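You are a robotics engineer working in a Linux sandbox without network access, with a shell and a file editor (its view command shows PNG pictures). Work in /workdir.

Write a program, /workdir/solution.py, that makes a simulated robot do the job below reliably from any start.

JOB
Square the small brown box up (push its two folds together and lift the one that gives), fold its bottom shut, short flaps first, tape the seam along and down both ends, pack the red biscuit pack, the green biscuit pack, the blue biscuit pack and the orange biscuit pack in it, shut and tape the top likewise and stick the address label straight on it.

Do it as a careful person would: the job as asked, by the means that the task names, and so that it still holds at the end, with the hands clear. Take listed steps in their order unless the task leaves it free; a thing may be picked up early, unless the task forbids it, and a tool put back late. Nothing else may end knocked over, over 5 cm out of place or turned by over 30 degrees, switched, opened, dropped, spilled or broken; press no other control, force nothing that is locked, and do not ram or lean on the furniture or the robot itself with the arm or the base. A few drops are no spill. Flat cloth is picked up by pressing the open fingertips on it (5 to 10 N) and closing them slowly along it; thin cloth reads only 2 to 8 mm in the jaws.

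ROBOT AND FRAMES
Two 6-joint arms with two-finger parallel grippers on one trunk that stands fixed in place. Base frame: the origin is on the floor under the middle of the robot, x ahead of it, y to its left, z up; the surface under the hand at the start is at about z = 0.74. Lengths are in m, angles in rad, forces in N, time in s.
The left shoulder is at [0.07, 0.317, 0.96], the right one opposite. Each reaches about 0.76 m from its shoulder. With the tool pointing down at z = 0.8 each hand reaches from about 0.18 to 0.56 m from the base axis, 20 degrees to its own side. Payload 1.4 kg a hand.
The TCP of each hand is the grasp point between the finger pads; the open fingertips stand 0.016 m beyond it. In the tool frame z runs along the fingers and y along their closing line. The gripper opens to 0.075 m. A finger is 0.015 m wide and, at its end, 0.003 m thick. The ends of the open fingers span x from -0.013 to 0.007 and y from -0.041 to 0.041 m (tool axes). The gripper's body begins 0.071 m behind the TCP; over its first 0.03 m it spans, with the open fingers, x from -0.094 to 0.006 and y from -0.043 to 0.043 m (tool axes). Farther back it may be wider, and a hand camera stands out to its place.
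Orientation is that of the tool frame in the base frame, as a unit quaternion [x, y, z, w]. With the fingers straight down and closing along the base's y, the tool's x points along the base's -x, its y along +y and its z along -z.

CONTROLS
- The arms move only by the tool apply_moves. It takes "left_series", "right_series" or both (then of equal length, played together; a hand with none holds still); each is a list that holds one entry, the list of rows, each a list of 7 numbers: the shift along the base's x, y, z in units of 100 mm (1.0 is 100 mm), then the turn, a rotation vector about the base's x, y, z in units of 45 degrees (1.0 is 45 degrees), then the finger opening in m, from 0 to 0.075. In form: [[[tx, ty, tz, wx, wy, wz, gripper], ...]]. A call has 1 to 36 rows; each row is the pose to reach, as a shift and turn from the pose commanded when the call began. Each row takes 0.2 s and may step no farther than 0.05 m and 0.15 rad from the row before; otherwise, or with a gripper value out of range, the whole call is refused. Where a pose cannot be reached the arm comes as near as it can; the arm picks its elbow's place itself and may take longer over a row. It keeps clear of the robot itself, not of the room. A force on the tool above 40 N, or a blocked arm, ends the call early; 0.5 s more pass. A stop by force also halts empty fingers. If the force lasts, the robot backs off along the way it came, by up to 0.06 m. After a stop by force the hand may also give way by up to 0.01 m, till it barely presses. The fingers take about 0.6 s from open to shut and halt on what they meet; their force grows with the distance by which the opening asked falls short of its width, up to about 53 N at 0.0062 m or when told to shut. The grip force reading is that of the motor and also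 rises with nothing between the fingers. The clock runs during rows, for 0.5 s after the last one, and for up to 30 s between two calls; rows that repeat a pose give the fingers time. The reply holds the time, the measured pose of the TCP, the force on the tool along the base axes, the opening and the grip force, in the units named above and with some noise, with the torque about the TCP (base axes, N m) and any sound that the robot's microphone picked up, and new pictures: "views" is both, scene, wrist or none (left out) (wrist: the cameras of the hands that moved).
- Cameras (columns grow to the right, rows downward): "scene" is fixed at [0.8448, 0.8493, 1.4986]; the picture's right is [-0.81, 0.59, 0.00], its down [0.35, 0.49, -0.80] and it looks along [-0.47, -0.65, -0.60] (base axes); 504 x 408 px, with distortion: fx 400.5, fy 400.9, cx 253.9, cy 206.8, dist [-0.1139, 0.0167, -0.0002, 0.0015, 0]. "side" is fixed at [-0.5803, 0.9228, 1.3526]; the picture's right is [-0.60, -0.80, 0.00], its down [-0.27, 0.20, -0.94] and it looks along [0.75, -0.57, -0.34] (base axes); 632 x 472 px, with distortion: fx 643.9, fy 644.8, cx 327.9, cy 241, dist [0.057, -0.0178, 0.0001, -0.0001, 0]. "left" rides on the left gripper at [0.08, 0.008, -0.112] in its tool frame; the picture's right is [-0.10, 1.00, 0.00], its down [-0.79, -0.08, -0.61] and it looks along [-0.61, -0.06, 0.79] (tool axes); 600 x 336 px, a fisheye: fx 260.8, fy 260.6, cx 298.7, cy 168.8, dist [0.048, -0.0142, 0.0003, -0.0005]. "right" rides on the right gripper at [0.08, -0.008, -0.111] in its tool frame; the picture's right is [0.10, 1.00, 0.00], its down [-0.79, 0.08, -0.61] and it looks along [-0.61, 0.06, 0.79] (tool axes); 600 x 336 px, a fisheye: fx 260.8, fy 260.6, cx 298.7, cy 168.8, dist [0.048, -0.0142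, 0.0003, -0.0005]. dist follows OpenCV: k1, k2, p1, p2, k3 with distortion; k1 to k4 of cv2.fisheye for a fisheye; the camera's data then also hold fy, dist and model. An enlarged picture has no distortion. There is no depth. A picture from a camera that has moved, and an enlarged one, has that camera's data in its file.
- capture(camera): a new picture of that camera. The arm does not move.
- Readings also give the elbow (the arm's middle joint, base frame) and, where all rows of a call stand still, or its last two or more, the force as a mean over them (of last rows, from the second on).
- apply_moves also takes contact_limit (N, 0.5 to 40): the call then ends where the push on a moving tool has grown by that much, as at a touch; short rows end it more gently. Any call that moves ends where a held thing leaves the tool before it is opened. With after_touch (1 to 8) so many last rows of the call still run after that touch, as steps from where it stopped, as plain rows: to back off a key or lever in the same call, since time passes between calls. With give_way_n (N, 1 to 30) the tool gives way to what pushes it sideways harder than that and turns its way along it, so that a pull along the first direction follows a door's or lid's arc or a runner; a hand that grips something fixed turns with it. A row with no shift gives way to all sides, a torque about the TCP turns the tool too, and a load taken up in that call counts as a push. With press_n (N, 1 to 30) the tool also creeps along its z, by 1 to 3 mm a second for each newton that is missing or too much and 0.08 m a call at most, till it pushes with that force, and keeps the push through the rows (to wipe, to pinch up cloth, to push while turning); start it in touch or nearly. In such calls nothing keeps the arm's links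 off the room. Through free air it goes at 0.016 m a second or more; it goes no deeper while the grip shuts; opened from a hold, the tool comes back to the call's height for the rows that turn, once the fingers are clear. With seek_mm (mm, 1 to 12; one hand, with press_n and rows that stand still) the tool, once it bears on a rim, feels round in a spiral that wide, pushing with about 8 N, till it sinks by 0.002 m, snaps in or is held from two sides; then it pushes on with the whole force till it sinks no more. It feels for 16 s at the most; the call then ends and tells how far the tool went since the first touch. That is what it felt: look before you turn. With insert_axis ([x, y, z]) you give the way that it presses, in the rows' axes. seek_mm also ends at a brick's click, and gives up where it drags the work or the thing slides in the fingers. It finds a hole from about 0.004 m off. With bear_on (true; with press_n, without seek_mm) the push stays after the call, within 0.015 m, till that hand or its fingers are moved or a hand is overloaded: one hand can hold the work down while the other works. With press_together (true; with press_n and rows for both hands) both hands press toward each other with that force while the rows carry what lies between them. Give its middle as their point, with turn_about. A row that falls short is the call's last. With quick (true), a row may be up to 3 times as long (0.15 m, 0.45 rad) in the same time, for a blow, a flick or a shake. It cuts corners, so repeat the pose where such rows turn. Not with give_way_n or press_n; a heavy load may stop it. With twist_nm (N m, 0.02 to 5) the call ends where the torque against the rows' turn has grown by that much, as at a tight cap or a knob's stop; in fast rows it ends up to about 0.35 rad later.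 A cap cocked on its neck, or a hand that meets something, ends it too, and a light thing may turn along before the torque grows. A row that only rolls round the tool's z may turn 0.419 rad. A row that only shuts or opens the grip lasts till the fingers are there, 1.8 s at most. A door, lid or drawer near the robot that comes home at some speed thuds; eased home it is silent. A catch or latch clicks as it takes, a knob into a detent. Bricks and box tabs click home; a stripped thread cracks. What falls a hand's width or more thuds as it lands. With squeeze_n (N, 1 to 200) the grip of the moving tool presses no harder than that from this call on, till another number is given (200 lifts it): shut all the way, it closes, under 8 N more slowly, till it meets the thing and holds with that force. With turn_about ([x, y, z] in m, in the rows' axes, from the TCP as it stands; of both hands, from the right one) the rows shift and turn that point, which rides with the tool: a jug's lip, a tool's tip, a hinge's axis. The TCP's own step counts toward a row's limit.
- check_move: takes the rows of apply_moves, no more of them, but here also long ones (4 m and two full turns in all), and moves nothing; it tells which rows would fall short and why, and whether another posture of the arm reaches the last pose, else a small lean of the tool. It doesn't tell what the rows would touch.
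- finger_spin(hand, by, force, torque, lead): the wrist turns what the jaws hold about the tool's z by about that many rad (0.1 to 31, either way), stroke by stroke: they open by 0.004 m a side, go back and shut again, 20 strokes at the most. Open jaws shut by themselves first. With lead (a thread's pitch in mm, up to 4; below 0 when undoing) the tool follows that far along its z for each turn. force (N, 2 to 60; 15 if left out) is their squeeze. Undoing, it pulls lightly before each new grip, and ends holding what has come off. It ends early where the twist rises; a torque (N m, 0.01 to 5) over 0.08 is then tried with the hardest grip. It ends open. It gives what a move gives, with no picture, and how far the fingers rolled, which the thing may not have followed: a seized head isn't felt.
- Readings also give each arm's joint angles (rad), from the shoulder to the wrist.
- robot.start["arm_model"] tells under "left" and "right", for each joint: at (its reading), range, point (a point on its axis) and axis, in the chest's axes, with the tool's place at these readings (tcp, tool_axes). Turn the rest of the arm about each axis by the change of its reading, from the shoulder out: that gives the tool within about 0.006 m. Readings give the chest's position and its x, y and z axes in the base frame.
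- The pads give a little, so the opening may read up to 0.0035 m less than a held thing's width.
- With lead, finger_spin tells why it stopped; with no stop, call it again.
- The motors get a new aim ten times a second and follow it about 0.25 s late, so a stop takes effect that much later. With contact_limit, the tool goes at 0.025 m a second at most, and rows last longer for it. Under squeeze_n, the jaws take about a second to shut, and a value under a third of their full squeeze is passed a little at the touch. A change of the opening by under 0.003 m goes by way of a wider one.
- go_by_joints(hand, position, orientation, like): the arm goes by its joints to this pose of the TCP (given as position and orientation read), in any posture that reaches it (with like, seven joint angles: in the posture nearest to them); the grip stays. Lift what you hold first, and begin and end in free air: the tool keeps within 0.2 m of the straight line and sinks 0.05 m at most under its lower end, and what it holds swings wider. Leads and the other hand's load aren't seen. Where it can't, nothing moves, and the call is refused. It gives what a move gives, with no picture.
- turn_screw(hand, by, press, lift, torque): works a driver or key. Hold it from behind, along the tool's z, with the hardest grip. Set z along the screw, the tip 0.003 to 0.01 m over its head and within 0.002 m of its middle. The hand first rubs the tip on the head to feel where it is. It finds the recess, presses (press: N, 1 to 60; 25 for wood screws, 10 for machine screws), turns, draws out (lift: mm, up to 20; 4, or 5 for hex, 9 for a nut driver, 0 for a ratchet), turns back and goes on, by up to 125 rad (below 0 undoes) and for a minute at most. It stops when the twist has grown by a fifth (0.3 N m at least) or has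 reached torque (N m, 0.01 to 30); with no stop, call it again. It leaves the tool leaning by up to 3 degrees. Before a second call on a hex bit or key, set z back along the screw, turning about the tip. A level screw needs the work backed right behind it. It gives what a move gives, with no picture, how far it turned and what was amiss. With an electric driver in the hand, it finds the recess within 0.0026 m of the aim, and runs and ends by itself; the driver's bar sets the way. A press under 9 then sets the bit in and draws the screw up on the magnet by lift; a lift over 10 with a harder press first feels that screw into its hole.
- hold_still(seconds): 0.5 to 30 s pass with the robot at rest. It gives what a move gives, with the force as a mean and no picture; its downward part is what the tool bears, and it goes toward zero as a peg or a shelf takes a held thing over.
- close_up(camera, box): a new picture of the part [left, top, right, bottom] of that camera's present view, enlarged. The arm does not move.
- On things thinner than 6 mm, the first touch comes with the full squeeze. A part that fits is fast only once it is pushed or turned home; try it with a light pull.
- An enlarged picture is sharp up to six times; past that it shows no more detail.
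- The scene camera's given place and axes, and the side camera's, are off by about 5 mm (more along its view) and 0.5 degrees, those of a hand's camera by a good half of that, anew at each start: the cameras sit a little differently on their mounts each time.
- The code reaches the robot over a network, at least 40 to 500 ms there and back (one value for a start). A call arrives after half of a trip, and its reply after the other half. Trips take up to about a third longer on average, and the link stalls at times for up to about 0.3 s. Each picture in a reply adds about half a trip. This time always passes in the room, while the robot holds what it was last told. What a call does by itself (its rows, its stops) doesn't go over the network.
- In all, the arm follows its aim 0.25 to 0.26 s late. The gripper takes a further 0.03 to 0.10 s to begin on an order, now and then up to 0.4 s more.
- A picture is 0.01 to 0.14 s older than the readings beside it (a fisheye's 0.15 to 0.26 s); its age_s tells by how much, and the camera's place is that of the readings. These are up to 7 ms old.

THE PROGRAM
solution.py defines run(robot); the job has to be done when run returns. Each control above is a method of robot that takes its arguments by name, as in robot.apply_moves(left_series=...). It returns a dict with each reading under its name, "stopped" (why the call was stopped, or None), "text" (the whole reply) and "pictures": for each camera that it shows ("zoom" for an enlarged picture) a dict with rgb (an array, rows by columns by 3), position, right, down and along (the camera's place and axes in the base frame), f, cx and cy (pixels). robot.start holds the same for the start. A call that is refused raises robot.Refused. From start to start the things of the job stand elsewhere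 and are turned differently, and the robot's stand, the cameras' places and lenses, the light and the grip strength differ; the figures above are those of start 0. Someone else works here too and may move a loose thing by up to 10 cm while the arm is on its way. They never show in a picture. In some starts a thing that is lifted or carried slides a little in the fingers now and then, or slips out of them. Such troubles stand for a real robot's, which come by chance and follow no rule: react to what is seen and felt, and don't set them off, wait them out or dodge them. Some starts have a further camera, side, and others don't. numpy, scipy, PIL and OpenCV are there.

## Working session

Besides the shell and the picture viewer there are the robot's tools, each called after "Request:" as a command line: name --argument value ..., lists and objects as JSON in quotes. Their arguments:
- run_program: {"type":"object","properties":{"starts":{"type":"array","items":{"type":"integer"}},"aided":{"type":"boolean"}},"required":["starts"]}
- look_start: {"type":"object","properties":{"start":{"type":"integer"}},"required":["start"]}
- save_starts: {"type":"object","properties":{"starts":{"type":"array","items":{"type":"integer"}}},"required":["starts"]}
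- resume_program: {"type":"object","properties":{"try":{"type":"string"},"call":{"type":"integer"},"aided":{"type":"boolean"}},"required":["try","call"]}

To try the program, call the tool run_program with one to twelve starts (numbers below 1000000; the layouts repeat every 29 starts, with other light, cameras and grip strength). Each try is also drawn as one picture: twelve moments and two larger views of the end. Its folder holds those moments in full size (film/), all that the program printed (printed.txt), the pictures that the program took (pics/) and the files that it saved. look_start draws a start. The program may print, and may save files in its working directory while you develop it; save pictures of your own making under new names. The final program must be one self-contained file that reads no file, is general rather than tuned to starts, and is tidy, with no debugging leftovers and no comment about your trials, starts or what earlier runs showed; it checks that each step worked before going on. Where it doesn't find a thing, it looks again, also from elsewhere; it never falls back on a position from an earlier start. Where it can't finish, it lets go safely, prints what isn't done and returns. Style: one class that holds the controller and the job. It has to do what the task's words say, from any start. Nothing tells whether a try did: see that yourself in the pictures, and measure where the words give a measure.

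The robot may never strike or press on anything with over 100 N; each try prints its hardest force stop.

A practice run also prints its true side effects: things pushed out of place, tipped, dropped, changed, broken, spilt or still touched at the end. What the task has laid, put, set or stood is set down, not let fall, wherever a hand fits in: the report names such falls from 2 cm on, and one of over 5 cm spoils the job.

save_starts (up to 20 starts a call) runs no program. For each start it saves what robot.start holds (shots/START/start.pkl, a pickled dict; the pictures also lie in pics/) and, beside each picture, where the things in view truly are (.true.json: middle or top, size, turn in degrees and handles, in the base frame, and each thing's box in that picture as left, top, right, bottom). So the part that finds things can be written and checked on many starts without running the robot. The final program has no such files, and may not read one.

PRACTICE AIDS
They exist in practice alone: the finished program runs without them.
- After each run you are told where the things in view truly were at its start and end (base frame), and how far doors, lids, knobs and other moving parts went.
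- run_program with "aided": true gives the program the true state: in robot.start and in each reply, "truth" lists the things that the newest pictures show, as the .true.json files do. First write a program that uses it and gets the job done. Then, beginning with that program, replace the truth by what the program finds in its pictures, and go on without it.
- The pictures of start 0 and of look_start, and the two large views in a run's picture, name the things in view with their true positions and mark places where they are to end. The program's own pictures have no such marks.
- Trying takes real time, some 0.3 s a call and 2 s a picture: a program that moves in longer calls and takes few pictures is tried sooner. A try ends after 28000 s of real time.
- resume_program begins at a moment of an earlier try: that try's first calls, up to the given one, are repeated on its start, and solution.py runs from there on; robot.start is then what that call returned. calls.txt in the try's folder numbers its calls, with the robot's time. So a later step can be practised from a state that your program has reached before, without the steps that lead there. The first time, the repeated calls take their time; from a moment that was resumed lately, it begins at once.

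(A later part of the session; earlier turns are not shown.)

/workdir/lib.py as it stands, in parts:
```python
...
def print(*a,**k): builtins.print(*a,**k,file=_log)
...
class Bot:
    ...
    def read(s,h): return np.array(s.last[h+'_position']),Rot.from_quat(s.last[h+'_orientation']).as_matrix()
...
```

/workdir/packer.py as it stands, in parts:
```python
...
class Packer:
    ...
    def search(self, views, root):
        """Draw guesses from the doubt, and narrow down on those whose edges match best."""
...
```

```bash
cd /workdir && cat src/80_pack.py; cat dev.py; cat full.sh res.sh build.sh show.py
```

```text
    # ------------------------------------------------------------------ packing

    def end_grasp(self, name, side):
        """The grasp by one end, with which the hand stays in the middle of the box."""
        height = self.shapes[name][0][1][2] / 2 - 0.001
        return (np.array([0, -0.041, height]), aim(-90, -6)) if side > 0 else (np.array([0, 0.039, height]), aim(-90, 3))

    def suits(self, name, p, axes, opening=0.072, gap=0.001, margin=0.1):
        """Whether the left hand reaches this pose at a pack, with room round it."""
        q, inside = self.inverse(self.left, p, axes)
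        return inside > margin and q[2] > 0.5 + margin and self.room(self.body(self.left, q, opening), name) > gap

    def pick_grasp(self, name, side):
        """Choose a grasp that is within reach and has room. Gives the opening and whether it is by that end, or None."""
        left, (middle, frame) = self.left, self.placed(name)
        slanted = [by_tip(ry(lean) @ aim(-90, tilt), np.array([0, 0.0007 * tilt, 0.003]))
                   for lean, tilt in sorted(product(range(-20, 21, 5), range(-40, 41, 10)),
                                            key=lambda pair: 4 * abs(pair[0]) + abs(pair[1]))]
        ends = [self.end_grasp(name, end) for end in (side, -side)]
        for spare, gap in ((0.022, 0.001), (0.012, -0.003)):
            opening = self.shapes[name][0][1][0] + spare
            for i, left.grasp in enumerate(ends[:1] + slanted + ends[1:]):
                for turn in (0, 180):
                    if self.suits(name, *self.carrying(left, middle, frame @ rz(turn)), opening, gap):
                        self.things[name] = self.things[name] @ rz(turn)
                        return opening, i == 0
        return None

    def grab_pack(self, name, side):
        """Take a pack from the table or out of the box. Gives whether it is held by its end."""
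        left, in_box = self.left, norm((self.known[name][:3] - self.rim) * FLAT) < 0.14

        def choice():
            chosen = self.pick_grasp(name, side)
            if not chosen:
                raise RuntimeError(f"the {name} pack is out of reach")
            return chosen

        def above(height):
            opening = choice()[0]
            p, axes = self.carrying(left, *self.placed(name))
            self.swing(left, *self.easy(left, p + height * UP, axes), opening)

        for height in (0.19, 0.1) if in_box else (0.11, 0.05):
            self.come_to(name, ("left",), lambda: above(height))
        by_end = choice()[1]
        self.close_on(left, name, 0.033, 0.06, 25)
        self.grasped(left, name, 0.9)
        p, axes = left.aim[:2]
        self.go(left, (p + 0.04 * UP,), self.easy(left, p + (0.2 if in_box else 0.08) * UP, axes))
        return by_end

    def bring_near(self, name, side):
        """Set the held pack down on a free spot at which the arm reaches its end."""
        left, (board, board_axes), (start, frame) = self.left, self.placed("pack board"), self.carried(self.left)
        margins = {"box": 0.13, "pack board": 0.06, **{other: 0.085 for other in self.PACKS if other != name}}
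        spots = np.array(list(product(np.arange(self.known["tape board"][0] - 0.14, 0.5, 0.01),
                                      np.arange(0.22, 0.6, 0.01), [0.74 + self.shapes[name][0][1][2] / 2])))
        spots[:, 2] += 0.008 * (np.abs((spots - board) @ board_axes)[:, :2] < [0.1, 0.14]).all(1)
        free = np.min([norm((self.outline(self.solids(other, self.known))[0] - spots[:, None])[..., :2]).min(1) - margin
                       for other, margin in margins.items()], 0)
        end = SimpleNamespace(grasp=self.end_grasp(name, side))
        for spot in spots[np.argsort(norm(spots - start) - 10 * np.minimum(free, 0.02))[:200]]:
            for yaw in heading(frame[:, 0]) + np.array([0, -30, 30, -60, 60]):
                if self.suits(name, *self.carrying(left, spot, rz(yaw))) and any(
                        self.suits(name, *self.carrying(end, spot, rz(yaw + turn)), gap=0.008, margin=0.25)
                        for turn in (0, 180)):
                    self.go(left, self.easy(left, *self.carrying(left, spot * FLAT + start[2] * UP, rz(yaw))),
                            *[self.carrying(left, spot + height * UP, rz(yaw)) for height in (0.02, 0)], step=0.015)
                    self.let_go(left, 0.068)
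                    self.go(left, self.easy(left, left.aim[0] + 0.1 * UP, left.aim[1]))
                    return self.expect(name, spot, yaw)
        raise RuntimeError(f"there is no spot to take the {name} pack anew")

    def packed(self, name):
        """Whether all of the pack lies in the box, under its flaps."""
        points = (self.outline(self.solids(name, self.known))[0] - self.rim) @ self.frame
        return bool((np.abs(points[:, :2]) < [0.085, 0.12]).all() and points[:, 2].max() < -0.008)

    def stays_packed(self, name):
        """After a mishap: a pack that lies in the box is taken out once and set down anew, if the fingers fit in."""
        self.retaken += [name] * self.packed(name)
        return self.packed(name) and (self.retaken.count(name) > 1 or not self.pick_grasp(name, 1))

    def seek_pack(self, name, near):
        """Find a pack that has slipped: flat, on its side or leaning, on the table or in the box."""
        def guess(size, floor, lean):
            self.shapes[name] = [((0, 0, 0), size)]
            self.expect(name, near * FLAT + (floor + size[2] / 2) * UP,
                        spread=(0.008, 0.008, 0.0008 * lean, 3, lean, lean))

        flat, on_side = (0.05, 0.098, 0.038), (0.038, 0.098, 0.05)
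        guesses = [partial(guess, *state) for state in ((flat, 0.745, 6), (on_side, 0.745, 6), (flat, 0.77, 18))]
        over = np.array([min(near[0], 0.45), near[1], 0.97])
        for view in ((over, aim(-60, 0)), (self.rim * FLAT + [0, 0.01, 0.97], aim(-90, 0)), self.watch(self.left)):
            self.swing(self.left, *self.easy(self.left, *view), 0.072)
            if self.choose(self.shots((*self.fixed, "left", "right"), near * FLAT + 0.77 * UP, 0.25),
                           name, guesses, 0.2, 90) is not None:
                return
        raise RuntimeError(f"cannot find the {name} pack")

    def pack(self, name, far, side):
        """Set a pack in the box, in the far or near row, at the left (1) or right (-1) end."""
        left, lean = self.left, -15 if far else 3
        x, y, y_in = 0.035 if far else -0.021, 0.056 if side > 0 else -0.052, 0.045 if side > 0 else -0.042

        def at(x, y, z, lean=lean):
            return self.easy(left, *self.carrying(left, self.rim * FLAT + self.frame @ [x, y, z], self.frame @ ry(lean)))

        def beside():
            self.take_frame()
            self.swing(left, *at(0, 0.21, 0.97, 0))

        self.take_frame()
        if not self.grab_pack(name, side):
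            self.bring_near(name, side)
            if not self.grab_pack(name, side):
                raise RuntimeError(f"cannot take the {name} pack by its end")
        self.go(left, self.easy(left, left.aim[0] * FLAT + 0.98 * UP, left.aim[1]))
        self.come_to("box", ("scene", "right"), beside)
        self.take_frame()
        self.check_grasp(left, name, ("left",))
        width, length, height = self.shapes[name][0][1]
        others = [(self.outline(self.solids(other, self.known))[0] - self.rim * FLAT) @ self.frame
                  for other in self.PACKS if other != name]
        floor = max(points[(np.abs(points[:, :2] - [x, y]) < [width / 2 - 0.008, length / 2 - 0.008]).all(1), 2]
                    .max(initial=0.747) for points in others)
        low = floor + 0.002 + height / 2 * cos(lean) + width / 2 * abs(sin(lean))
        self.go(left, at(0, y_in, 0.96, 0), at(0, y_in, 0.92, 0), at(0.4 * x, y_in, 0.85), at(x, y_in, max(0.82, low)),
                at(x, y, max(0.8, low)), step=0.015)
        self.go(left, at(x, y, low), step=0.01, hold=1)
        self.let_go(left, width + 0.009)
        self.go(left, at(x, y - 0.004 * side, low + 0.04), at(0.3 * x, y_in, 0.87, lean / 2), at(0, y_in, 0.95, 0),
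                step=0.015)
        place = self.rim * FLAT + self.frame @ [x, y, floor + height / 2]
        self.expect(name, place, heading(self.frame[:, 0]), spread=(0.006, 0.004, 0.003, 4, 3, 3))
        if not self.glance(name, ("scene", "left")):
            self.seek_pack(name, place)
        if not self.packed(name):
            raise RuntimeError(f"the {name} pack does not lie in the box")

    # ------------------------------------------------------------------ the label

    @staticmethod
    def level(tip, yaw, pitch=28):
        """The right hand on its side, with its fingers over and under a level edge."""
        z, x = rz(yaw) @ ry(pitch) @ EX, -rz(yaw) @ EY
        return tip - 0.016 * z - 0.002 * x, np.column_stack([x, np.cross(z, x), z])

    def take_label(self):
        """Pinch the label's free end and peel it off the feeder."""
        right = self.right

        def at(ahead, up, pitch=28):
            middle, frame = self.placed("feeder")
            return self.level(middle + frame @ [ahead - 0.047, 0, up - 0.001], self.known["feeder"][3], pitch)

        self.swing(self.left, np.array([0.31, 0.42, 1.0]), aim(-50, 25))
        self.swing(right, *at(-0.04, 0.07), 0.034)
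        self.come_to("feeder", ("right",), lambda: self.go(right, at(-0.04, 0.03), at(-0.03, 0.005)))
        self.go(right, at(-0.012, 0), at(0, 0), step=0.008, hold=1)
        self.go(right, (None, None, 0), hold=5, squeeze_n=20)
        if self.width(right) > 0.002:
            self.go(right, (None, None, 0.034), hold=2)
            raise RuntimeError("the fingers met the feeder")
        self.go(right, at(0, 0.015), step=0.005)
        self.go(right, at(0.005, 0.05), at(0.015, 0.09), step=0.008)
        self.go(right, at(0.015, 0.15, 15), step=0.012)

    def stick_label(self):
        """Set the label's free end on the box and lower the rest, along the seam and beside it."""
        right = self.right

        def at(angle, up=0.0, back=0.0):
            ahead = -self.frame[:, 1]
            end = self.rim + self.frame @ [-0.028, -0.057, self.CARD]
            tip = end + 0.102 * (sin(angle) * UP - cos(angle) * ahead) + up * UP - back * ahead
            return self.level(tip, heading(ahead))

        def above():
            self.take_frame()
            self.swing(right, *at(41, 0.04), turn=4.6, step=0.025)

        self.come_to("box", ("scene", "left"), above)
        self.take_frame()
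        self.go(right, at(41, 0.02), at(41), *[at(angle) for angle in (30, 20, 10, 2)], step=0.006)
        self.go(right, (*at(2, 0.005), 0.01), hold=2)
        self.go(right, at(2, 0.006, 0.015), at(2, 0.008, 0.04), step=0.005)
        self.go(right, at(2, 0.06, 0.05))

    def is_labelled(self):
        self.expect("label", self.rim + self.frame @ [-0.028, 0, 0.003], heading(self.frame[:, 1]),
                    spread=(0.008, 0.008, 0.002, 4, 1, 1))
        return self.glance("label", radius=0.04)

    def label(self):
        self.take_label()
        self.stick_label()
        if not self.is_labelled():
            raise RuntimeError("the label is not on the box")

    def press_label(self):
        """Press the label on with the fingertips, and take the hands away."""
        right, (middle, frame) = self.right, self.placed("label")
        axes = rz(heading(-self.frame[:, 1])) @ aim(0, 12)
        for along in (-0.04, 0, 0.04):
            p = by_tip(axes, middle + along * frame[:, 0])[0]
            self.go(right, (p + 0.02 * UP, axes, 0.04))
            self.go(right, (p,), (p, None, None, -5 * UP), step=0.008, hold=2)
            self.go(right, (p + 0.02 * UP, None, None, ZERO))
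        self.stand_back()
        if abs(wrap(heading(frame[:, 0]) - heading(self.frame[:, 1]))) > 8:
            print("Not done: the label is on the box, but not straight.")

"""development wrapper: log, truth, saved pictures, checkpoints"""
import sys,os,pickle,builtins,json,time,traceback,copy
sys.path.insert(0,'/workdir')
import numpy as np,cv2
from packer import *
np.set_printoptions(precision=3,suppress=True,linewidth=200)
N='small brown box'
def log(*a):
    with open('log.txt','a') as f:builtins.print(*a,file=f)
def pack_shot(sh):
    d={k:v for k,v in sh.items() if k not in('rgb','work')};d['png']=cv2.imencode('.png',sh['rgb'])[1];return d
def unpack_shot(d):
    d=dict(d);d['rgb']=cv2.imdecode(d.pop('png'),1);return d
def records(f):
    with open(f,'rb') as f:
        while True:
            try:yield pickle.load(f)
            except EOFError:return
def kabsch(A,B):
    a,b=A.mean(0),B.mean(0);U,S,V=np.linalg.svd((B-b).T@(A-a));R=U@np.diag([1,1,np.linalg.det(U@V)])@V
    return R,b-R@a
def r0(v,k=1):return '['+' '.join(f'{x*k:.0f}' for x in v)+']'
def r1(v,k=1):return '['+' '.join(f'{x*k:.1f}' for x in v)+']'
def true_box(T):
    th=[(180-v['now'] if 'back' in n else v['now']) for n,v in T.items() if n.endswith(' wall')]
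    th=th[0] if th else 90
    e=np.array([cos(th),sin(th),0]);n=np.array([sin(th),-cos(th),0])
    W={'front':-.075*e-.00175*EY,'back':.075*e+.00175*EY,'right':.11*EX+.00175*n,'left':-.11*EX-.00175*n};A=[];B=[]
    for w,c in W.items():
        k=N if w=='front' else f'{N} {w} wall'
        if k in T:A.append(c);B.append(T[k]['centre'])
        for f,sg in(('bottom',1),('top',-1)):
            k=f'{N} {w} {f} flap'
            if k in T:A.append(c+sg*UP*(.048 if w in('front','back') else .0445));B.append(T[k]['pivot'])
    if len(A)<3:return None
    R,c=kabsch(np.array(A),np.array(B))
    return c,R,th,' '.join(f"{n[16].upper()}{n.split()[4][0]}={v['now']:.0f}" for n,v in sorted(T.items()) if n.endswith('flap'))
TRUE={'gun':'red tape gun','feeder':'address label','label':'address label',**{c:c+' biscuit pack' for c in Packer.PACKS}}
class Dev(Packer):
    n=0;verbose=True;spy=();R0=None;side=False
    def __init__(s,robot,resume=None):
        if resume:
            d=[d for d in records(f'/workdir/runs/{resume[0]}/ckpt.pkl') if d['n']==resume[1]][-1]
            s.shapes=dict(s.SHAPES);s.heard=[];s.retaken=[];s.__dict__.update(d);s.robot=robot;s.reply=robot.start;s.fresh={}
        else:
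            s.T={t['name']:t for t in robot.start.get('truth') or []};s.fresh={};super().__init__(robot)
    def checkpoint(s):
        with open('ckpt.pkl','ab') as f:pickle.dump(dict({k:v for k,v in s.__dict__.items() if k not in('robot','fresh')},n=s.n),f)
    def call(s,control,**k):
        r=super().call(control,**k);s.n+=1
        if control not in('capture','close_up'):s.fresh={}
        if r.get('truth'):s.fresh.update({t['name']:t for t in r['truth']});s.T.update(s.fresh)
        extra=[l for l in r['text'].split('\n') if l and not l.startswith(('time','left_','right_','chest','left joints','right joints','stops so far'))]
        if extra and control not in('capture','close_up'):log(f'  [{s.n}] TEXT',str(extra)[:230])
        return r
    def picture(s,*a,**k):
        sh=super().picture(*a,**k);sh['n']=s.n
        with open('shots.pkl','ab') as f:pickle.dump((pack_shot(sh),s.fresh),f)
        return sh
    def versus(s,name):
        k=s.known[name];t=s.fresh.get(TRUE.get(name,name))
        if name=='box':
            b=true_box(s.fresh);me=f'at {r0(k[:3],1e3)} ypr {r0(k[3:6])} rack {k[6]:.0f} up {r0(k[7:11])}'
            if not b:return me
            return f'{me} | err {r0(k[:3]-b[0],1e3)} yaw {wrap(k[3]-heading(b[1][:,0])-90,180):.1f} th {b[2]:.0f} {b[3]}'
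        me=f'at {r0(k[:3],1e3)} ypr {r0(k[3:6])}'
        if not t:return me
        p,R=s.placed(name)
        if name=='gun':
            H=np.array(t['handles'][0]);return f'{me} | err {r1(p-H,1e3)} c {r1((t["centre"]-p)@R,1e3)}'
        return f'{me} | err {r1(p-t["centre"],1e3)} yaw {wrap(heading(R[:,0])-t["yaw"]-90*(name!="pack board"),180):.1f} tilt {t.get("tilt")}'
    def find(s,shots,name,*a,**k):
        before=(dict(s.known),s.doubt.copy(),dict(s.things));t=time.process_time();s.best=0
        r=super().find(shots,name,*a,**k)
        with open('finds.pkl','ab') as f:pickle.dump(dict(n=s.n,name=name,shots=[x['n'] for x in shots],a=a,before=before,known=s.known,slots=s.slots,things=dict(s.things),r=r),f)
        log(f'  [{s.n}] find {name} {"".join(x["name"][0] for x in shots)} {r:.2f}'+('' if r else f' (best {s.best:.2f})')+f' {time.process_time()-t:.0f}s',s.versus(name))
        return r
    def fit(s,shots,names,least=0):
        r=super().fit(shots,names,least);s.best=max(getattr(s,'best',0),r)
        if len(names)>1:log(f'  [{s.n}] fit {shots[0]["name"]} {r:.2f}')
        return r
    def move(s,left=None,right=None,**k):
        try:super().move(left,right,**k)
        finally:
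            f=next(f for f in reversed(traceback.extract_stack()[:-1]) if f.name not in('move','go','both','swing','<lambda>'))
            o=[]
            for a,w in zip(s.arms,(left,right)):
                if w is not None:
                    p,R=s.pose(a);m=s.inverse(a,*a.aim[:2])[1]
                    o.append(f'{a.name[0].upper()} {r0(p,1e3)} e{r0(p-a.aim[0],1e3)} {norm(turn_of(R@a.aim[1].T)):.0f}° w{s.width(a)*1e3:.0f} F{r0(s.reply[a.name+"_contact_force"])}'+(f' m{m:.2f}' if m<.03 else ''))
            if f.name in s.spy:
                s.picture('scene',s.known['box'][:3],.25)
                if 'side' in s.fixed and s.side:s.picture('side',s.known['box'][:3],.25)
                b=true_box(s.fresh)
                if b:o.append(f'| {r0(b[0],1e3)} th {b[2]:.0f} R {r0(turn_of(b[1]@s.R0.T)) if s.R0 is not None else ""}');s.R0=b[1] if s.R0 is None else s.R0
            with open('moves.txt','a') as g:builtins.print(f'[{s.n}] {f.name}:{f.lineno}',*o,file=g)
        if s.drops:
            key=(s.stage,f.name);s.seen=dict(s.seen);s.seen[key]=s.seen.get(key,0)+any(a.load is not None and w is not None for a,w in zip(s.arms,(left,right)))
            if key+(s.seen[key],) in s.drops:
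                s.drops=[d for d in s.drops if d!=key+(s.seen[key],)];a=s.left if s.left.load else s.right
                s.call('apply_moves',**{a.name+'_series':[[[0]*6+[.075]]*5+[[0]*7]*5]});raise RuntimeError('injected drop')
    drops=();seen={};fakes={}
    def come_to(s,name,*a):
        if (s.stage,name) in s.fakes:
            s.fakes=dict(s.fakes);d=s.fakes.pop((s.stage,name));s.known=dict(s.known);v=s.known[name].copy();v[[0,1,3]]+=d;s.known[name]=v;log('  fake',name,d)
        super().come_to(name,*a)
    def seam_covered(s):
        r=super().seam_covered();log('  seam',r,'taped',s.taped,''.join(x[0] for x in s.heard));return r
    stage=0;troubles=0;limit=5
    def report(s,e):
        tb=[f'{f.name}:{f.lineno}' for f in traceback.extract_tb(e.__traceback__)][1:]
        log(f'RETRY [{s.n}]',str(e)[:70],' '.join(tb[:4]));s.troubles+=1;s.checkpoint()
        if s.troubles>s.limit:raise Exception('too much trouble')
    def dev_run(s,until=99,first=None):
        tasks=s.tasks()
        try:
            if first:first()
            while s.stage<min(len(tasks),until):
                s.checkpoint();log(f'== {s.stage} {tasks[s.stage][0]} call {s.n} t={s.reply["time"]:.0f}')
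                s.attempt(*tasks[s.stage][1:]);s.stage+=1
            s.checkpoint();log(f'== end call {s.n} t={s.reply["time"]:.0f}')
        except Exception as e:
            log('FAILED',repr(e),[f'{f.name}:{f.lineno}' for f in traceback.extract_tb(e.__traceback__)][1:]);print('FAILED',repr(e))
            s.checkpoint()
            for c in s.fixed:s.picture(c,s.known['box'][:3] if 'box' in s.known else None,.3)
    def fetch_gun(s):s.checkpoint();log(f'  -- fetch_gun call {s.n}');super().fetch_gun()
    def tape_seam(s):s.checkpoint();log(f'  -- tape_seam call {s.n}');super().tape_seam()
    def roll(s,along,height,steep,force=(0,0),*a,**k):
        r=super().roll(along,height,steep,force,*a,**k)
        with open('roll.txt','a') as g:builtins.print(f'[{s.n}] want {along*1e3:.0f} {height*1e3:.0f} s{steep} F{force} got {r0(r,1e3)} miss {r0(s.miss,1e3)}',[l for l in s.reply['text'].split('\n') if 'heard' in l] or '',file=g)
        return r
    def layout(s):
        import glob
        for n in range(12):
            for f in glob.glob(f'/workdir/shots/{n}/pics/*.true.json'):
                T=json.load(open(f));T=T if isinstance(T,list) else T.get('things') or T.get('truth')
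                for t in T:
                    c=t.get('centre') or t.get('middle')
                    if t['name']==N and N in s.T and norm(np.array(c)-s.T[N]['centre'])<.004:return n
#!/bin/bash
cat > /workdir/solution.py <<F
import sys
sys.path.insert(0,'/workdir')
from dev import *
def run(robot):
    s=Dev(robot);${2:-pass};s.dev_run(${1:-99})
F
#!/bin/bash
# res.sh run call [until] [extra python]
cat > /workdir/solution.py <<E
import sys
sys.path.insert(0,'/workdir')
from dev import *
def run(robot):
    s=Dev(robot,('$1',$2));${4:-pass};s.dev_run(${3:-99})
E
#!/bin/bash
cd /workdir; cat src/*.py > packer.py; python3 -m pyflakes packer.py 2>/dev/null; python3 -c "import packer"
"""show.py run n [n..] : overlay of finds at those call numbers (or raw shots with r-prefix)"""
import sys
from ds import *
run=glob.glob(f'/workdir/runs/{sys.argv[1]}*')[0];args=sys.argv[2:]
cols=int(os.environ.get('C',3));w=int(os.environ.get('W',520))
S={a['n']:a for a,T in records(run+'/shots.pkl')};F=list(records(run+'/finds.pkl')) if os.path.exists(run+'/finds.pkl') else []
d=list(records(run+'/ckpt.pkl'))[-1];s=Packer.__new__(Packer);s.shapes=dict(s.SHAPES);s.__dict__.update(d);ims=[]
for a in args:
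    if a[0]=='r':ims.append(unpack_shot(S[int(a[1:])])['rgb']);continue
    if a=='end':ims+=[unpack_shot(S[k])['rgb'] for k in sorted(S)[-len(s.fixed):]];continue
    f=[f for f in F if f['n']==int(a)][-1];s.known,s.things,s.slots=f['known'],f['things'],f['slots']
    ims+=[overlay(s,unpack_shot(S[k]),[f['name']],2) for k in f['shots']]
mont(ims,min(cols,len(ims)),w)
```

```bash
cd /workdir && ls runs | tail -14; d=$(ls -d runs/069*start39*); cut -c1-200 $d/log.txt | grep -n -v "find gun\|find red\|find green\|find blue\|find orange" | sed -n 28,120p
```

```text
067_start10
068_start11
069_start29
069_start30
069_start31
069_start32
069_start33
069_start34
069_start35
069_start36
069_start37
069_start38
069_start39
069_start40
36:  [121] find box slr 0.79 1s at [431 31 865] ypr [1 0 -0] rack 0 up [1 1 -0 -1] | err [-5 -5 1] yaw -0.0 th 90 Bb=0 Fb=0 Lb=0 Lt=1 Rb=0 Rt=0
37:  [129] find box slr 0.77 3s at [434 30 864] ypr [-1 -0 -0] rack 0 up [0 61 0 65] | err [-5 -6 0] yaw -0.2 th 90 Bb=0 Fb=0 Lb=60 Lt=1 Rb=64 Rt=0
38:== 5 shut and tape the bottom call 129 t=219
39:  [137] find box slr 0.81 1s at [404 22 864] ypr [28 0 0] rack -3 up [-0 61 0 65] | err [-6 -7 -0] yaw -0.2 th 87 Bb=-1 Bt=0 Fb=0 Lb=60 Lt=1 Rb=64
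40:  [147] find box slr 0.67 1s at [435 11 864] ypr [57 -0 -0] rack 0 up [47 85 -1 87] | err [-8 -10 -4] yaw -1.5 th 89 Bb=50 Bt=0 Fb=-0 Ft=2 Lb=86 Lt=1 Rb=88
41:  [156] find box slr 0.79 1s at [434 18 863] ypr [61 0 -0] rack -0 up [29 90 90 91] | err [-5 -7 -1] yaw -0.3 th 89 Bb=28 Fb=90 Ft=1 Lb=90 Rb=90 Rt=0
42:  [164] find box slr 0.77 1s at [432 17 862] ypr [60 0 -0] rack -1 up [91 88 91 88] | err [-6 -6 -2] yaw -0.2 th 89 Bb=90 Fb=90 Ft=3 Lb=90 Lt=1 Rb=90
43:  -- fetch_gun call 164
45:  [172] TEXT ['stopped in row 7 (right hand): the held thing left the tool; the commanded pose is now the measured one']
46:RETRY [172] stopped in row 7 (right hand): the held thing left the tool; the comma fetch_gun:126 fetch_gun:1230 go:307 move:83
48:  -- fetch_gun call 181
52:  -- tape_seam call 196
54:  [206] TEXT ['heard: rip']
55:  [207] TEXT ['heard: rip']
56:  [209] TEXT ['heard: rip']
57:  [217] TEXT ['heard: rip']
58:  [222] TEXT ['heard: rip']
59:  [223] TEXT ['heard: rip, rip']
60:  [224] TEXT ['heard: rip']
61:  [225] TEXT ['heard: rip, rip']
62:  [226] TEXT ['heard: rip']
63:  [227] TEXT ['heard: rip']
64:  [233] TEXT ['heard: rip']
65:  [234] TEXT ['heard: rip']
66:  [235] TEXT ['heard: rip']
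67:  [237] TEXT ['heard: snap']
70:  [259] find box slr 0.82 1s at [431 20 863] ypr [59 0 0] rack -1 up [89 89 89 89] | err [-5 -8 -1] yaw -0.2 th 89 Bb=87 Fb=86 Ft=1 Lb=90 Lt=1
71:  seam True taped True rrrrrrrrrrrrs
72:== 6 lay the box down call 266 t=496
73:  [274] find box slr 0.71 3s at [453 15 864] ypr [20 0 -0] rack -1 up [89 89 89 89] | err [-4 -6 -0] yaw -0.0 th 89 Bb=87 Bt=2 Fb=86 Ft=0 Lb=90 Lt=1 Rt=0
74:  [282] find box slr 0.70 2s at [451 21 864] ypr [9 0 -0] rack -1 up [89 89 89 89] | err [-4 -6 -0] yaw 0.3 th 89 Bb=87 Fb=86 Ft=-0 Lb=90 Lt=1 Rb=90 Rt=0
75:  [290] find box slr 0.72 3s at [446 22 864] ypr [6 0 -0] rack -0 up [89 89 89 89] | err [-4 -7 -0] yaw 0.5 th 89 Bb=87 Fb=86 Lb=90 Lt=1 Rb=90 Rt=0
76:  [295] find box slr 0.78 3s at [446 23 864] ypr [6 0 -0] rack -1 up [89 89 89 89] | err [-3 -6 0] yaw -0.0 th 89 Bb=87 Fb=86 Lb=90 Lt=1 Rb=90 Rt=0
77:  [304] find box slr 0.81 1s at [445 30 819] ypr [-0 0 -0] rack -1 up [90 90 90 90] | err [-4 -7 0] yaw -0.1 th 89 Bb=87 Fb=86 Ft=-0 Lb=90 Lt=1 Rb=90 Rt=0
78:== 7 set it upright call 304 t=555
79:  [309] find box slr 0.84 1s at [445 29 819] ypr [-0 0 -0] rack -2 up [90 90 90 90] | err [-4 -8 0] yaw -0.0 th 89 Bb=87 Fb=86 Ft=-0 Lb=90 Lt=1 Rb=90 Rt=0
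80:  [318] find box slr 0.67 4s at [394 32 791] ypr [-1 0 0] rack 2 up [-2 4 -1 -2] | err [-0 -5 -4] yaw 0.6 th 89 Bt=0 Ft=-0 Lb=90 Lt=2 Rb=90 Rt=2
81:== 8 pack the red pack call 319 t=582
84:  [329] TEXT ['stopped in row 3 (left hand): the held thing left the tool; the commanded pose is now the measured one']
85:RETRY [329] stopped in row 3 (left hand): the held thing left the tool; the comman pack:1477 go:307 move:83 move:303
91:  [356] find box sr 0.63 1s at [394 33 790] ypr [-1 0 0] rack 2 up [-2 4 -1 -2] | err [-0 -5 -4] yaw 0.7 th 89 Bt=0 Ft=-0 Lb=90 Lt=2 Rt=2
94:== 9 pack the green pack call 366 t=666
97:  [380] find box sr 0.62 2s at [393 33 790] ypr [-0 0 0] rack 2 up [-2 4 -1 -2] | err [-1 -5 -4] yaw 0.4 th 89 Bt=0 Ft=-0 Lb=90 Lt=2 Rt=2
100:== 10 pack the blue pack call 390 t=704
103:  [406] find box sr 0.65 1s at [393 33 790] ypr [-0 0 0] rack 2 up [-2 5 -0 -2] | err [-1 -5 -4] yaw 0.5 th 89 Bt=0 Ft=-0 Lb=90 Lt=2 Rt=2
106:== 11 pack the orange pack call 416 t=750
109:  [432] find box sr 0.64 2s at [393 33 790] ypr [-0 0 0] rack 3 up [-2 5 -0 -2] | err [-1 -4 -4] yaw 0.4 th 89 Bt=0 Ft=-0 Lb=90 Lt=2 Rt=1
112:== 12 fold the short top flaps call 442 t=796
113:  [447] find box slr 0.66 3s at [394 34 791] ypr [-1 1 0] rack 3 up [-1 5 3 -2] | err [1 -4 -4] yaw 0.1 th 89 Bt=0 Ft=-0 Lb=90 Lt=2 Rb=90 Rt=1
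114:  [455] find box slr 0.64 3s at [392 32 791] ypr [-1 0 -0] rack 1 up [-3 62 7 63] | err [-1 -5 -3] yaw -0.1 th 89 Bt=0 Ft=-1 Lb=90 Lt=63 Rb=90 Rt=63
115:== 13 shut and tape the top call 455 t=820
116:  [463] find box slr 0.62 1s at [385 12 790] ypr [25 0 0] rack 3 up [-2 64 -4 64] | err [-1 -7 -4] yaw 0.4 th 89 Bt=0 Fb=86 Ft=0 Lb=90 Lt=63 Rt=63
117:  [474] find box slr 0.58 1s at [434 6 791] ypr [56 -1 0] rack 2 up [43 86 -0 88] | err [-6 -9 -3] yaw -0.7 th 89 Bb=87 Bt=0 Fb=87 Ft=51 Lb=90 Lt=88 Rt=86
118:  [479] find box slr 0.71 1s at [438 13 791] ypr [59 -0 -0] rack 2 up [48 88 -0 89] | err [-5 -8 -2] yaw -0.2 th 89 Bb=87 Bt=0 Fb=87 Ft=50 Lb=90 Lt=88 Rt=86
119:  [488] find box slr 0.65 1s at [437 16 791] ypr [62 -1 -0] rack 3 up [33 89 90 89] | err [-6 -10 -2] yaw -0.9 th 89 Bb=87 Bt=90 Fb=87 Ft=28 Lb=90 Lt=90 Rt=90
120:  [496] find box slr 0.76 1s at [439 21 791] ypr [62 -0 -0] rack 2 up [90 88 92 88] | err [-5 -8 -3] yaw -0.3 th 89 Bb=87 Bt=90 Fb=87 Ft=90 Lb=90 Lt=90 Rt=90
121:  -- fetch_gun call 496
123:  [504] TEXT ['stopped in row 7 (right hand): the held thing left the tool; the commanded pose is now the measured one']
124:RETRY [504] stopped in row 7 (right hand): the held thing left the tool; the comma fetch_gun:126 fetch_gun:1230 go:307 move:83
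126:  -- fetch_gun call 513
130:  -- tape_seam call 528
132:  [538] TEXT ['heard: rip']
133:  [539] TEXT ['heard: rip']
134:  [541] TEXT ['heard: rip']
135:  [550] TEXT ['heard: rip']
136:  [554] TEXT ['heard: rip']
137:  [555] TEXT ['heard: rip']
138:  [556] TEXT ['heard: rip, rip']
139:  [557] TEXT ['heard: rip, rip']
140:  [558] TEXT ['heard: rip']
141:  [559] TEXT ['heard: rip']
142:  [566] TEXT ['heard: rip']
143:  [567] TEXT ['heard: rip']
144:  [568] TEXT ['heard: rip']
145:  [570] TEXT ['heard: snap']
148:  [592] find box slr 0.76 2s at [442 23 791] ypr [63 1 0] rack 1 up [89 89 89 89] | err [-4 -7 -2] yaw -0.1 th 89 Bt=86 Ft=87 Lb=90 Lt=90
149:  seam True taped True rrrrrrrrrrrrs
150:== 14 put the tape gun back call 599 t=1106
154:== 15 turn the box for the label call 617 t=1130
155:  [625] find box slr 0.74 2s at [439 30 792] ypr [83 1 0] rack 1 up [89 89 89 89] | err [-2 -6 -1] yaw 0.3 th 89 Bb=88 Bt=86 Ft=87 Lb=90 Lt=90 Rt=90
156:== 16 stick the label on call 625 t=1142
157:  [630] find feeder r 0.75 1s at [497 -442 823] ypr [1 -0 -0] | err [-5.8 -7.5 -0.1] yaw 0.6 tilt 0
158:  [639] find box sl 0.64 1s at [438 31 792] ypr [83 1 0] rack 1 up [89 89 89 89] | err [-3 -4 -1] yaw -0.0 th 89 Bb=88 Bt=86 Ft=87 Lb=90 Lt=90 Rt=90
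159:  [647] find label slr 0.96 1s at [440 5 846] ypr [173 0 -1] | err [-3.5 -6.1 -0.8] yaw 0.1 tilt 2
160:== 17 press the label on call 647 t=1186
161:== end call 662 t=1213
```

```bash
cd /workdir && d=$(ls -d runs/069*start32*); cut -c1-220 $d/log.txt | tail -25; python3 show.py 069_start32 end
```

```text
  [454] TEXT ['heard: thud']
RETRY [454] injected drop fetch_gun:126 fetch_gun:1232 swing:317 go:307
  [463] find gun sslr 0.00 (best 0.41) 37s at [479 -208 774] ypr [0 0 0]
RETRY [463] cannot find the gun recover:1586 seek_gun:1317
  -- fetch_gun call 467
  [471] find gun sr 0.00 (best 0.36) 2s at [479 -208 774] ypr [0 0 0]
  [475] find gun rss 0.00 (best 0.47) 3s at [479 -208 774] ypr [0 0 0]
  [486] find gun sslr 0.00 (best 0.44) 5s at [479 -208 774] ypr [0 0 0]
RETRY [486] cannot find the gun fetch_gun:126 fetch_gun:1228 turn_gun:1216 shift_gun:1202
  -- fetch_gun call 490
  [494] find gun sr 0.00 (best 0.37) 2s at [479 -208 774] ypr [0 0 0] | err [-202.1 166.5 8.0] c [118.1 -123.5 1.0]
  [498] find gun rss 0.00 (best 0.38) 3s at [479 -208 774] ypr [0 0 0] | err [-202.1 166.5 8.0] c [118.1 -123.5 1.0]
  [509] find gun sslr 0.00 (best 0.44) 5s at [479 -208 774] ypr [0 0 0]
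RETRY [509] cannot find the gun fetch_gun:126 fetch_gun:1228 turn_gun:1216 shift_gun:1202
RETRY [509] giving up after four tries seal:1352 attempt:1606
  [521] find box sslr 0.00 (best 0.44) 6s at [439 13 790] ypr [61 0 0] rack 0 up [0 0 0 0] | err [11 -5 0] yaw -0.1 th 90 Bt=52 Ft=52 Lb=90 Lt=87 Rt=87
  [521] find box sslr 0.00 (best 0.46) 5s at [439 13 790] ypr [61 0 0] rack 0 up [0 30 0 30] | err [11 -5 0] yaw -0.1 th 90 Bt=52 Ft=52 Lb=90 Lt=87 Rt=87
  [521] find box sslr 0.00 (best 0.47) 4s at [439 13 790] ypr [61 0 0] rack 0 up [0 62 0 62] | err [11 -5 0] yaw -0.1 th 90 Bt=52 Ft=52 Lb=90 Lt=87 Rt=87
  [521] find box sslr 0.59 4s at [428 23 790] ypr [60 0 -0] rack 0 up [50 85 13 84] | err [0 5 -0] yaw -1.1 th 90 Bt=52 Ft=52 Lb=90 Lt=87 Rt=87
  [521] find box sslr 0.74 3s at [429 23 790] ypr [61 -0 0] rack 0 up [52 88 53 86] | err [1 5 -0] yaw -0.2 th 90 Bt=52 Ft=52 Lb=90 Lt=87 Rt=87
  [521] find box sslr 0.74 3s at [429 23 790] ypr [61 -0 0] rack 0 up [52 88 53 89] | err [1 5 0] yaw -0.1 th 90 Bt=52 Ft=52 Lb=90 Lt=87 Rt=87
  [521] find box sslr 0.61 3s at [429 22 790] ypr [61 0 -0] rack -0 up [92 89 86 89] | err [1 3 0] yaw -0.3 th 90 Bt=52 Ft=52 Lb=90 Lt=87 Rt=87
  [522] TEXT ["left hand out of reach, approached as far as the arm can: row 17 (row 17: the arm would meet the robot's body; short by 0.011 m and 0.035 rad)"]
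RETRY [522] a pose is out of reach seal:1351 fold_longs:1152 pinch_far:1102 move:83
FAILED Exception('too much trouble') ['attempt:1605', 'report:113']
```

View /workdir/pics/a.png

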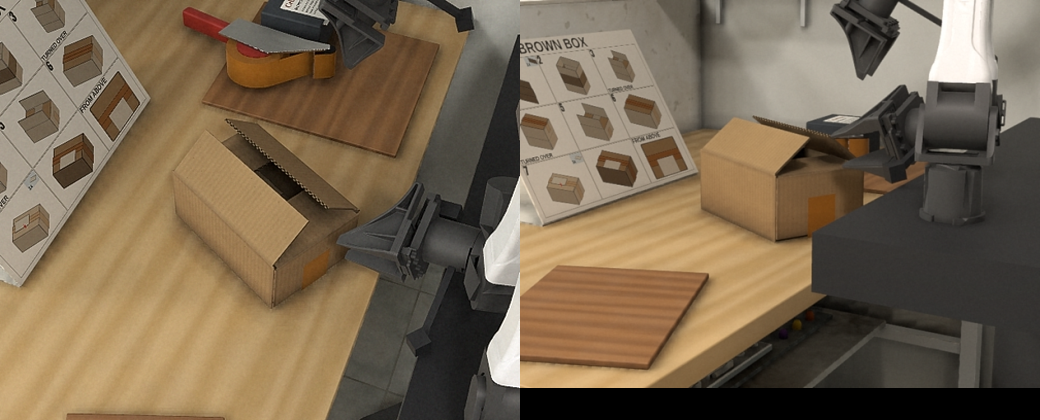

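```bash
cd /workdir && d=$(ls -d runs/069*start32*); ls $d; grep -n "\[45[0-9]\]" $d/moves.txt | cut -c1-160;  d=$(ls -d runs/069*start39*); grep -n "\[\(16[0-9]\|17[0-9]\|18[0-9]\|19[0-9]\|20[0-5]\)\]" $d/moves.txt | cut -c1-160
```

```text
calls.txt
ckpt.pkl
film
film.png
finds.pkl
log.txt
moves.txt
pics
printed.txt
roll.txt
shots.pkl
solution.py
224:[453] fetch_gun:1232 R [498 -213 1100] e[1 0 1] 0° w22 F[6 -2 -3]
225:[456] stand_back:776 R [475 -232 1102] e[1 0 -3] 0° w0 F[6 0 1]
226:[457] stand_back:778 R [282 -259 1000] e[2 1 0] 1° w0 F[0 -2 1]
71:[160] fold_longs:1156 L [397 39 924] e[6 -1 -5] 1° w45 F[-1 2 15]
72:[166] above:1177 R [361 -401 828] e[-7 4 -3] 2° w55 F[-0 0 3]
73:[170] close_on:740 R [363 -404 768] e[-3 1 -3] 1° w55 F[-0 0 3]
74:[171] close_on:742 R [364 -404 767] e[-2 0 -3] 1° w22 F[3 -1 5]
75:[172] fetch_gun:1230 R [366 -399 880] e[0 0 0] 0° w0 F[-2 1 1]
76:[174] stand_back:776 R [365 -406 955] e[2 -1 -5] 1° w0 F[2 1 -3]
77:[175] stand_back:778 R [281 -263 996] e[1 -3 -4] 1° w0 F[4 -2 3]
78:[182] above:1177 R [373 -412 833] e[2 1 0] 1° w55 F[-5 5 1]
79:[186] close_on:740 R [368 -414 769] e[-2 0 -3] 1° w55 F[1 1 3]
80:[187] close_on:742 R [369 -415 769] e[-1 -0 -4] 1° w22 F[3 -1 3]
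81:[188] fetch_gun:1230 R [370 -416 872] e[-1 -1 -1] 1° w22 F[-0 0 -7]
82:[193] fetch_gun:1232 R [494 -212 1090] e[-0 -1 -6] 1° w22 F[4 -1 -5]
83:[197] tape_seam:1264 R [610 -72 1113] e[-5 1 -1] 1° w22 F[-15 -3 -11]
84:[202] roll:1246 R [594 -60 1056] e[1 -1 -12] 2° w22 F[12 1 -2]
85:[203] roll:1246 R [597 -59 1070] e[0 -2 -5] 1° w22 F[-11 -3 -8]
86:[204] roll:1246 R [578 -47 1064] e[2 -0 -8] 1° w22 F[11 2 -1]
87:[205] roll:1246 R [576 -47 1062] e[2 -1 -11] 2° w22 F[13 2 -2]
```

```bash
cd /workdir && d=$(ls -d runs/069*start37*); grep -n "\[\(36[0-9]\|37[0-9]\|38[0-5]\)\]" $d/moves.txt | cut -c1-160; grep "\[\(36[0-9]\|37[0-9]\|38[0-5]\)\]" $d/log.txt | cut -c1-170; sed -n 372,380p $d/calls.txt | cut -c1-200; d=$(ls -d runs/069*start35*); grep -n "square\|slide" $d/moves.txt | cut -c1-200 | head -30; grep "RETRY\|TEXT" $d/log.txt | grep -v heard | cut -c1-200
```

```text
178:[360] above:1400 L [551 420 834] e[-2 6 -2] 1° w71 F[-4 -1 1]
179:[363] close_on:740 L [555 421 786] e[2 4 1] 1° w71 F[-0 1 2]
180:[364] close_on:742 L [553 421 781] e[0 4 -4] 1° w49 F[2 0 2]
181:[365] grab_pack:1408 L [549 419 860] e[-4 2 -6] 2° w49 F[8 2 -1]
182:[366] pack:1477 L [556 419 983] e[3 2 3] 1° w49 F[3 1 -2]
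183:[367] beside:1470 L [406 200 982] e[2 -1 -1] 0° w49 F[6 -3 2]
184:[373] pack:1487 L [380 47 811] e[-4 -1 -5] 1° w49 F[6 -7 -3]
185:[374] pack:1489 L [383 45 789] e[-0 -3 4] 1° w49 F[1 -2 4]
186:[375] let_go:751 L [385 42 786] e[2 -6 1] 1° w49 F[-1 -2 3]
187:[376] let_go:752 L [385 42 788] e[2 -6 3] 2° w59 F[1 -1 1]
188:[377] pack:1491 L [404 37 964] e[1 0 -1] 1° w59 F[-1 0 -3]
189:[381] above:1400 L [422 425 891] e[-2 -3 -4] 1° w72 F[6 3 -0]
190:[384] above:1400 L [422 428 833] e[-2 -3 -2] 1° w72 F[1 -0 2]
  [362] find blue l 0.78 0s at [530 451 768] ypr [33 0 0] | err [10.2 -6.9 1.1] yaw -0.8 tilt 0
  [370] find box sr 0.77 2s at [402 28 790] ypr [0 0 -0] rack 0 up [2 2 0 0] | err [4 -7 -0] yaw -0.9 th 90 Bt=1 Fb=90 Ft=-0 Lb=90 Lt=2 Rt=2
  [372] find blue l 0.75 0s at [404 236 966] ypr [1 -0 -1] | err [6.0 -8.4 -3.4] yaw -1.1 tilt 1
  [375] TEXT ['the left forearm leant on something, up to 5 N']
  [376] TEXT ['the left forearm leant on something, up to 5 N']
  [380] find blue sl 0.89 0s at [382 79 764] ypr [-1 -0 1] | err [4.0 -6.3 -1.7] yaw -0.7 tilt 0
  [383] find orange l 0.81 0s at [447 399 767] ypr [36 0 0] | err [8.4 -6.9 -0.4] yaw -0.7 tilt 0
372 665.0 s capture
373 670.8 s apply_moves
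374 672.5 s apply_moves
375 673.6 s apply_moves
376 675.6 s apply_moves
377 679.1 s apply_moves
378 680.4 s hold_still
379 680.6 s close_up
380 680.9 s capture
25:[73] square:892 L [394 302 805] e[-0 1 0] 1° w0 F[-6 -2 0] R [375 -98 816] e[-1 -0 -2] 0° w15 F[-1 1 3]
26:[74] square:893 L [394 301 754] e[-1 1 8] 1° w0 F[0 1 8] R [373 -98 760] e[-3 -1 7] 1° w15 F[-1 -2 8]
27:[75] square:895 R [377 -78 761] e[-0 -11 8] 2° w15 F[-5 -7 8]
28:[76] square:899 L [392 298 755] e[-1 -4 1] 1° w0 F[3 10 10] R [381 -68 763] e[4 10 2] 1° w16 F[1 -6 4]
29:[77] square:901 R [382 -67 788] e[5 11 2] 1° w16 F[2 -6 -3]
30:[78] square:903 L [391 296 755] e[-2 -5 0] 2° w0 F[4 13 11] R [383 -66 789] e[5 12 3] 2° w16 F[1 -9 -4]
31:[83] square:903 L [392 296 756] e[-2 -6 1] 2° w0 F[6 20 10] R [383 -65 789] e[5 14 4] 2° w16 F[2 -12 -3]
32:[88] square:903 L [394 301 756] e[0 0 0] 0° w0 F[-1 2 2] R [381 -68 788] e[0 0 0] 0° w15 F[0 -2 -1]
43:[115] square:892 L [378 300 805] e[-2 2 0] 1° w0 F[-7 -3 -0] R [367 -99 816] e[-1 0 -2] 0° w15 F[0 0 2]
44:[116] square:893 L [380 300 755] e[-0 1 8] 1° w0 F[-0 2 9] R [365 -100 760] e[-3 -0 7] 1° w15 F[-2 -1 9]
45:[117] square:895 R [369 -80 761] e[0 -10 9] 2° w15 F[-5 -5 8]
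46:[118] square:899 L [378 297 755] e[-2 -2 0] 1° w0 F[2 10 10] R [371 -69 763] e[3 11 2] 1° w16 F[-2 -7 3]
47:[119] square:901 R [373 -69 787] e[4 11 1] 2° w16 F[1 -5 -3]
48:[120] square:903 L [377 295 755] e[-2 -4 0] 2° w0 F[5 15 10] R [374 -66 789] e[5 13 3] 2° w16 F[1 -10 -4]
49:[125] square:903 L [378 295 756] e[-2 -5 1] 2° w0 F[2 19 10] R [373 -66 788] e[5 14 2] 2° w16 F[0 -14 -3]
50:[130] square:903 L [377 294 755] e[-3 -5 1] 2° w0 F[-1 21 11] R [374 -64 790] e[5 16 4] 3° w16 F[-2 -16 -2]
51:[135] square:915 L [379 299 755] e[-1 -0 0] 1° w0 F[2 5 8] R [375 70 911] e[-1 -6 3] 1° w15 F[-6 -9 5]
52:[136] square:919 L [377 298 759] e[-1 1 -3] 1° w0 F[6 9 -5]
53:[137] square:920 L [377 240 758] e[0 3 -5] 1° w0 F[7 7 -4] R [371 12 912] e[-3 -4 4] 1° w15 F[6 -1 6]
54:[138] square:922 L [382 408 925] e[0 1 -0] 1° w0 F[-7 -5 -2]
55:[139] square:925 R [383 155 866] e[5 7 29] 4° w14 F[-5 -8 8]
56:[140] square:927 R [376 17 912] e[2 1 4] 1° w15 F[5 3 4]
57:[141] square:929 R [369 -65 945] e[-2 -1 -3] 1° w15 F[6 2 -0]
  [88] TEXT ['stopped in row 2 (right hand): the arm was blocked (hand on something outside); the commanded pose is now the measured one']
RETRY [88] stopped in row 2 (right hand): the arm was blocked (hand on something  square:903 move:83 move:303
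RETRY [644] the fingers met the feeder label:1555 take_label:1523
```

```bash
cd /workdir && for d in runs/06[2-9]*; do [ -f $d/moves.txt ] || continue; python3 - $d <<'E'
import sys,re
d=sys.argv[1];L=[l for l in open(d+'/moves.txt') if ' square:' in l]
from collections import Counter
c=Counter(re.search(r'square:(\d+)',l).group(1) for l in L)
if not L:sys.exit()
ks=sorted(c,key=int)
k=ks[5] if len(ks)>5 else None
print(d[5:],k,c[k],[re.findall(r'F\[(.*?)\]',l)[-1] for l in L if f'square:{k}' in l],'blocked' if 'blocked' in open(d+'/log.txt').read() else '')
E
done
```

```text
062_start0 843 3 ['-2 -11 -5', '-2 -15 -2', '-6 -17 -1'] 
062_start1 843 2 ['1 -10 -5', '0 -14 -2'] 
062_start2 843 2 ['2 -12 -4', '2 -18 -2'] 
062_start5 843 2 ['-3 -13 -3', '-0 -15 -2'] 
063_start0 877 3 ['-2 -10 -3', '-3 -15 -3', '-1 -16 -1'] 
063_start1 877 2 ['-0 -10 -4', '0 -15 -1'] 
063_start4 877 2 ['5 -10 -2', '-0 -14 -2'] 
065_start10 903 2 ['-0 -11 -4', '1 -14 -3'] 
065_start11 903 2 ['0 -13 -4', '2 -16 -4'] 
065_start6 903 2 ['2 -10 -5', '-2 -15 -3'] 
065_start7 903 5 ['2 -10 -4', '2 -11 -3', '1 -2 -1', '1 -10 -3', '-0 -13 -3'] blocked
065_start9 903 2 ['-3 -12 -4', '-1 -15 -2'] 
066_start10 903 2 ['-1 -11 -4', '2 -14 -2'] 
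069_start29 903 2 ['1 -10 -4', '0 -14 -4'] 
069_start30 903 2 ['1 -11 -4', '-0 -15 -3'] 
069_start31 903 2 ['2 -11 -4', '2 -15 -2'] 
069_start32 903 2 ['-0 -10 -5', '1 -14 -4'] 
069_start33 903 2 ['2 -10 -4', '1 -13 -3'] 
069_start34 903 2 ['0 -10 -4', '3 -14 -2'] 
069_start35 903 6 ['1 -9 -4', '2 -12 -3', '0 -2 -1', '1 -10 -4', '0 -14 -3', '-2 -16 -2'] blocked
069_start36 903 3 ['0 -10 -4', '-4 -13 -3', '-4 -17 -2'] 
069_start37 903 2 ['-3 -12 -3', '1 -15 -2'] 
069_start38 903 2 ['1 -10 -5', '2 -12 -3'] 
069_start39 903 2 ['-1 -11 -4', '-2 -15 -2'] 
069_start40 903 2 ['-0 -13 -4', '3 -15 -3'] 
```

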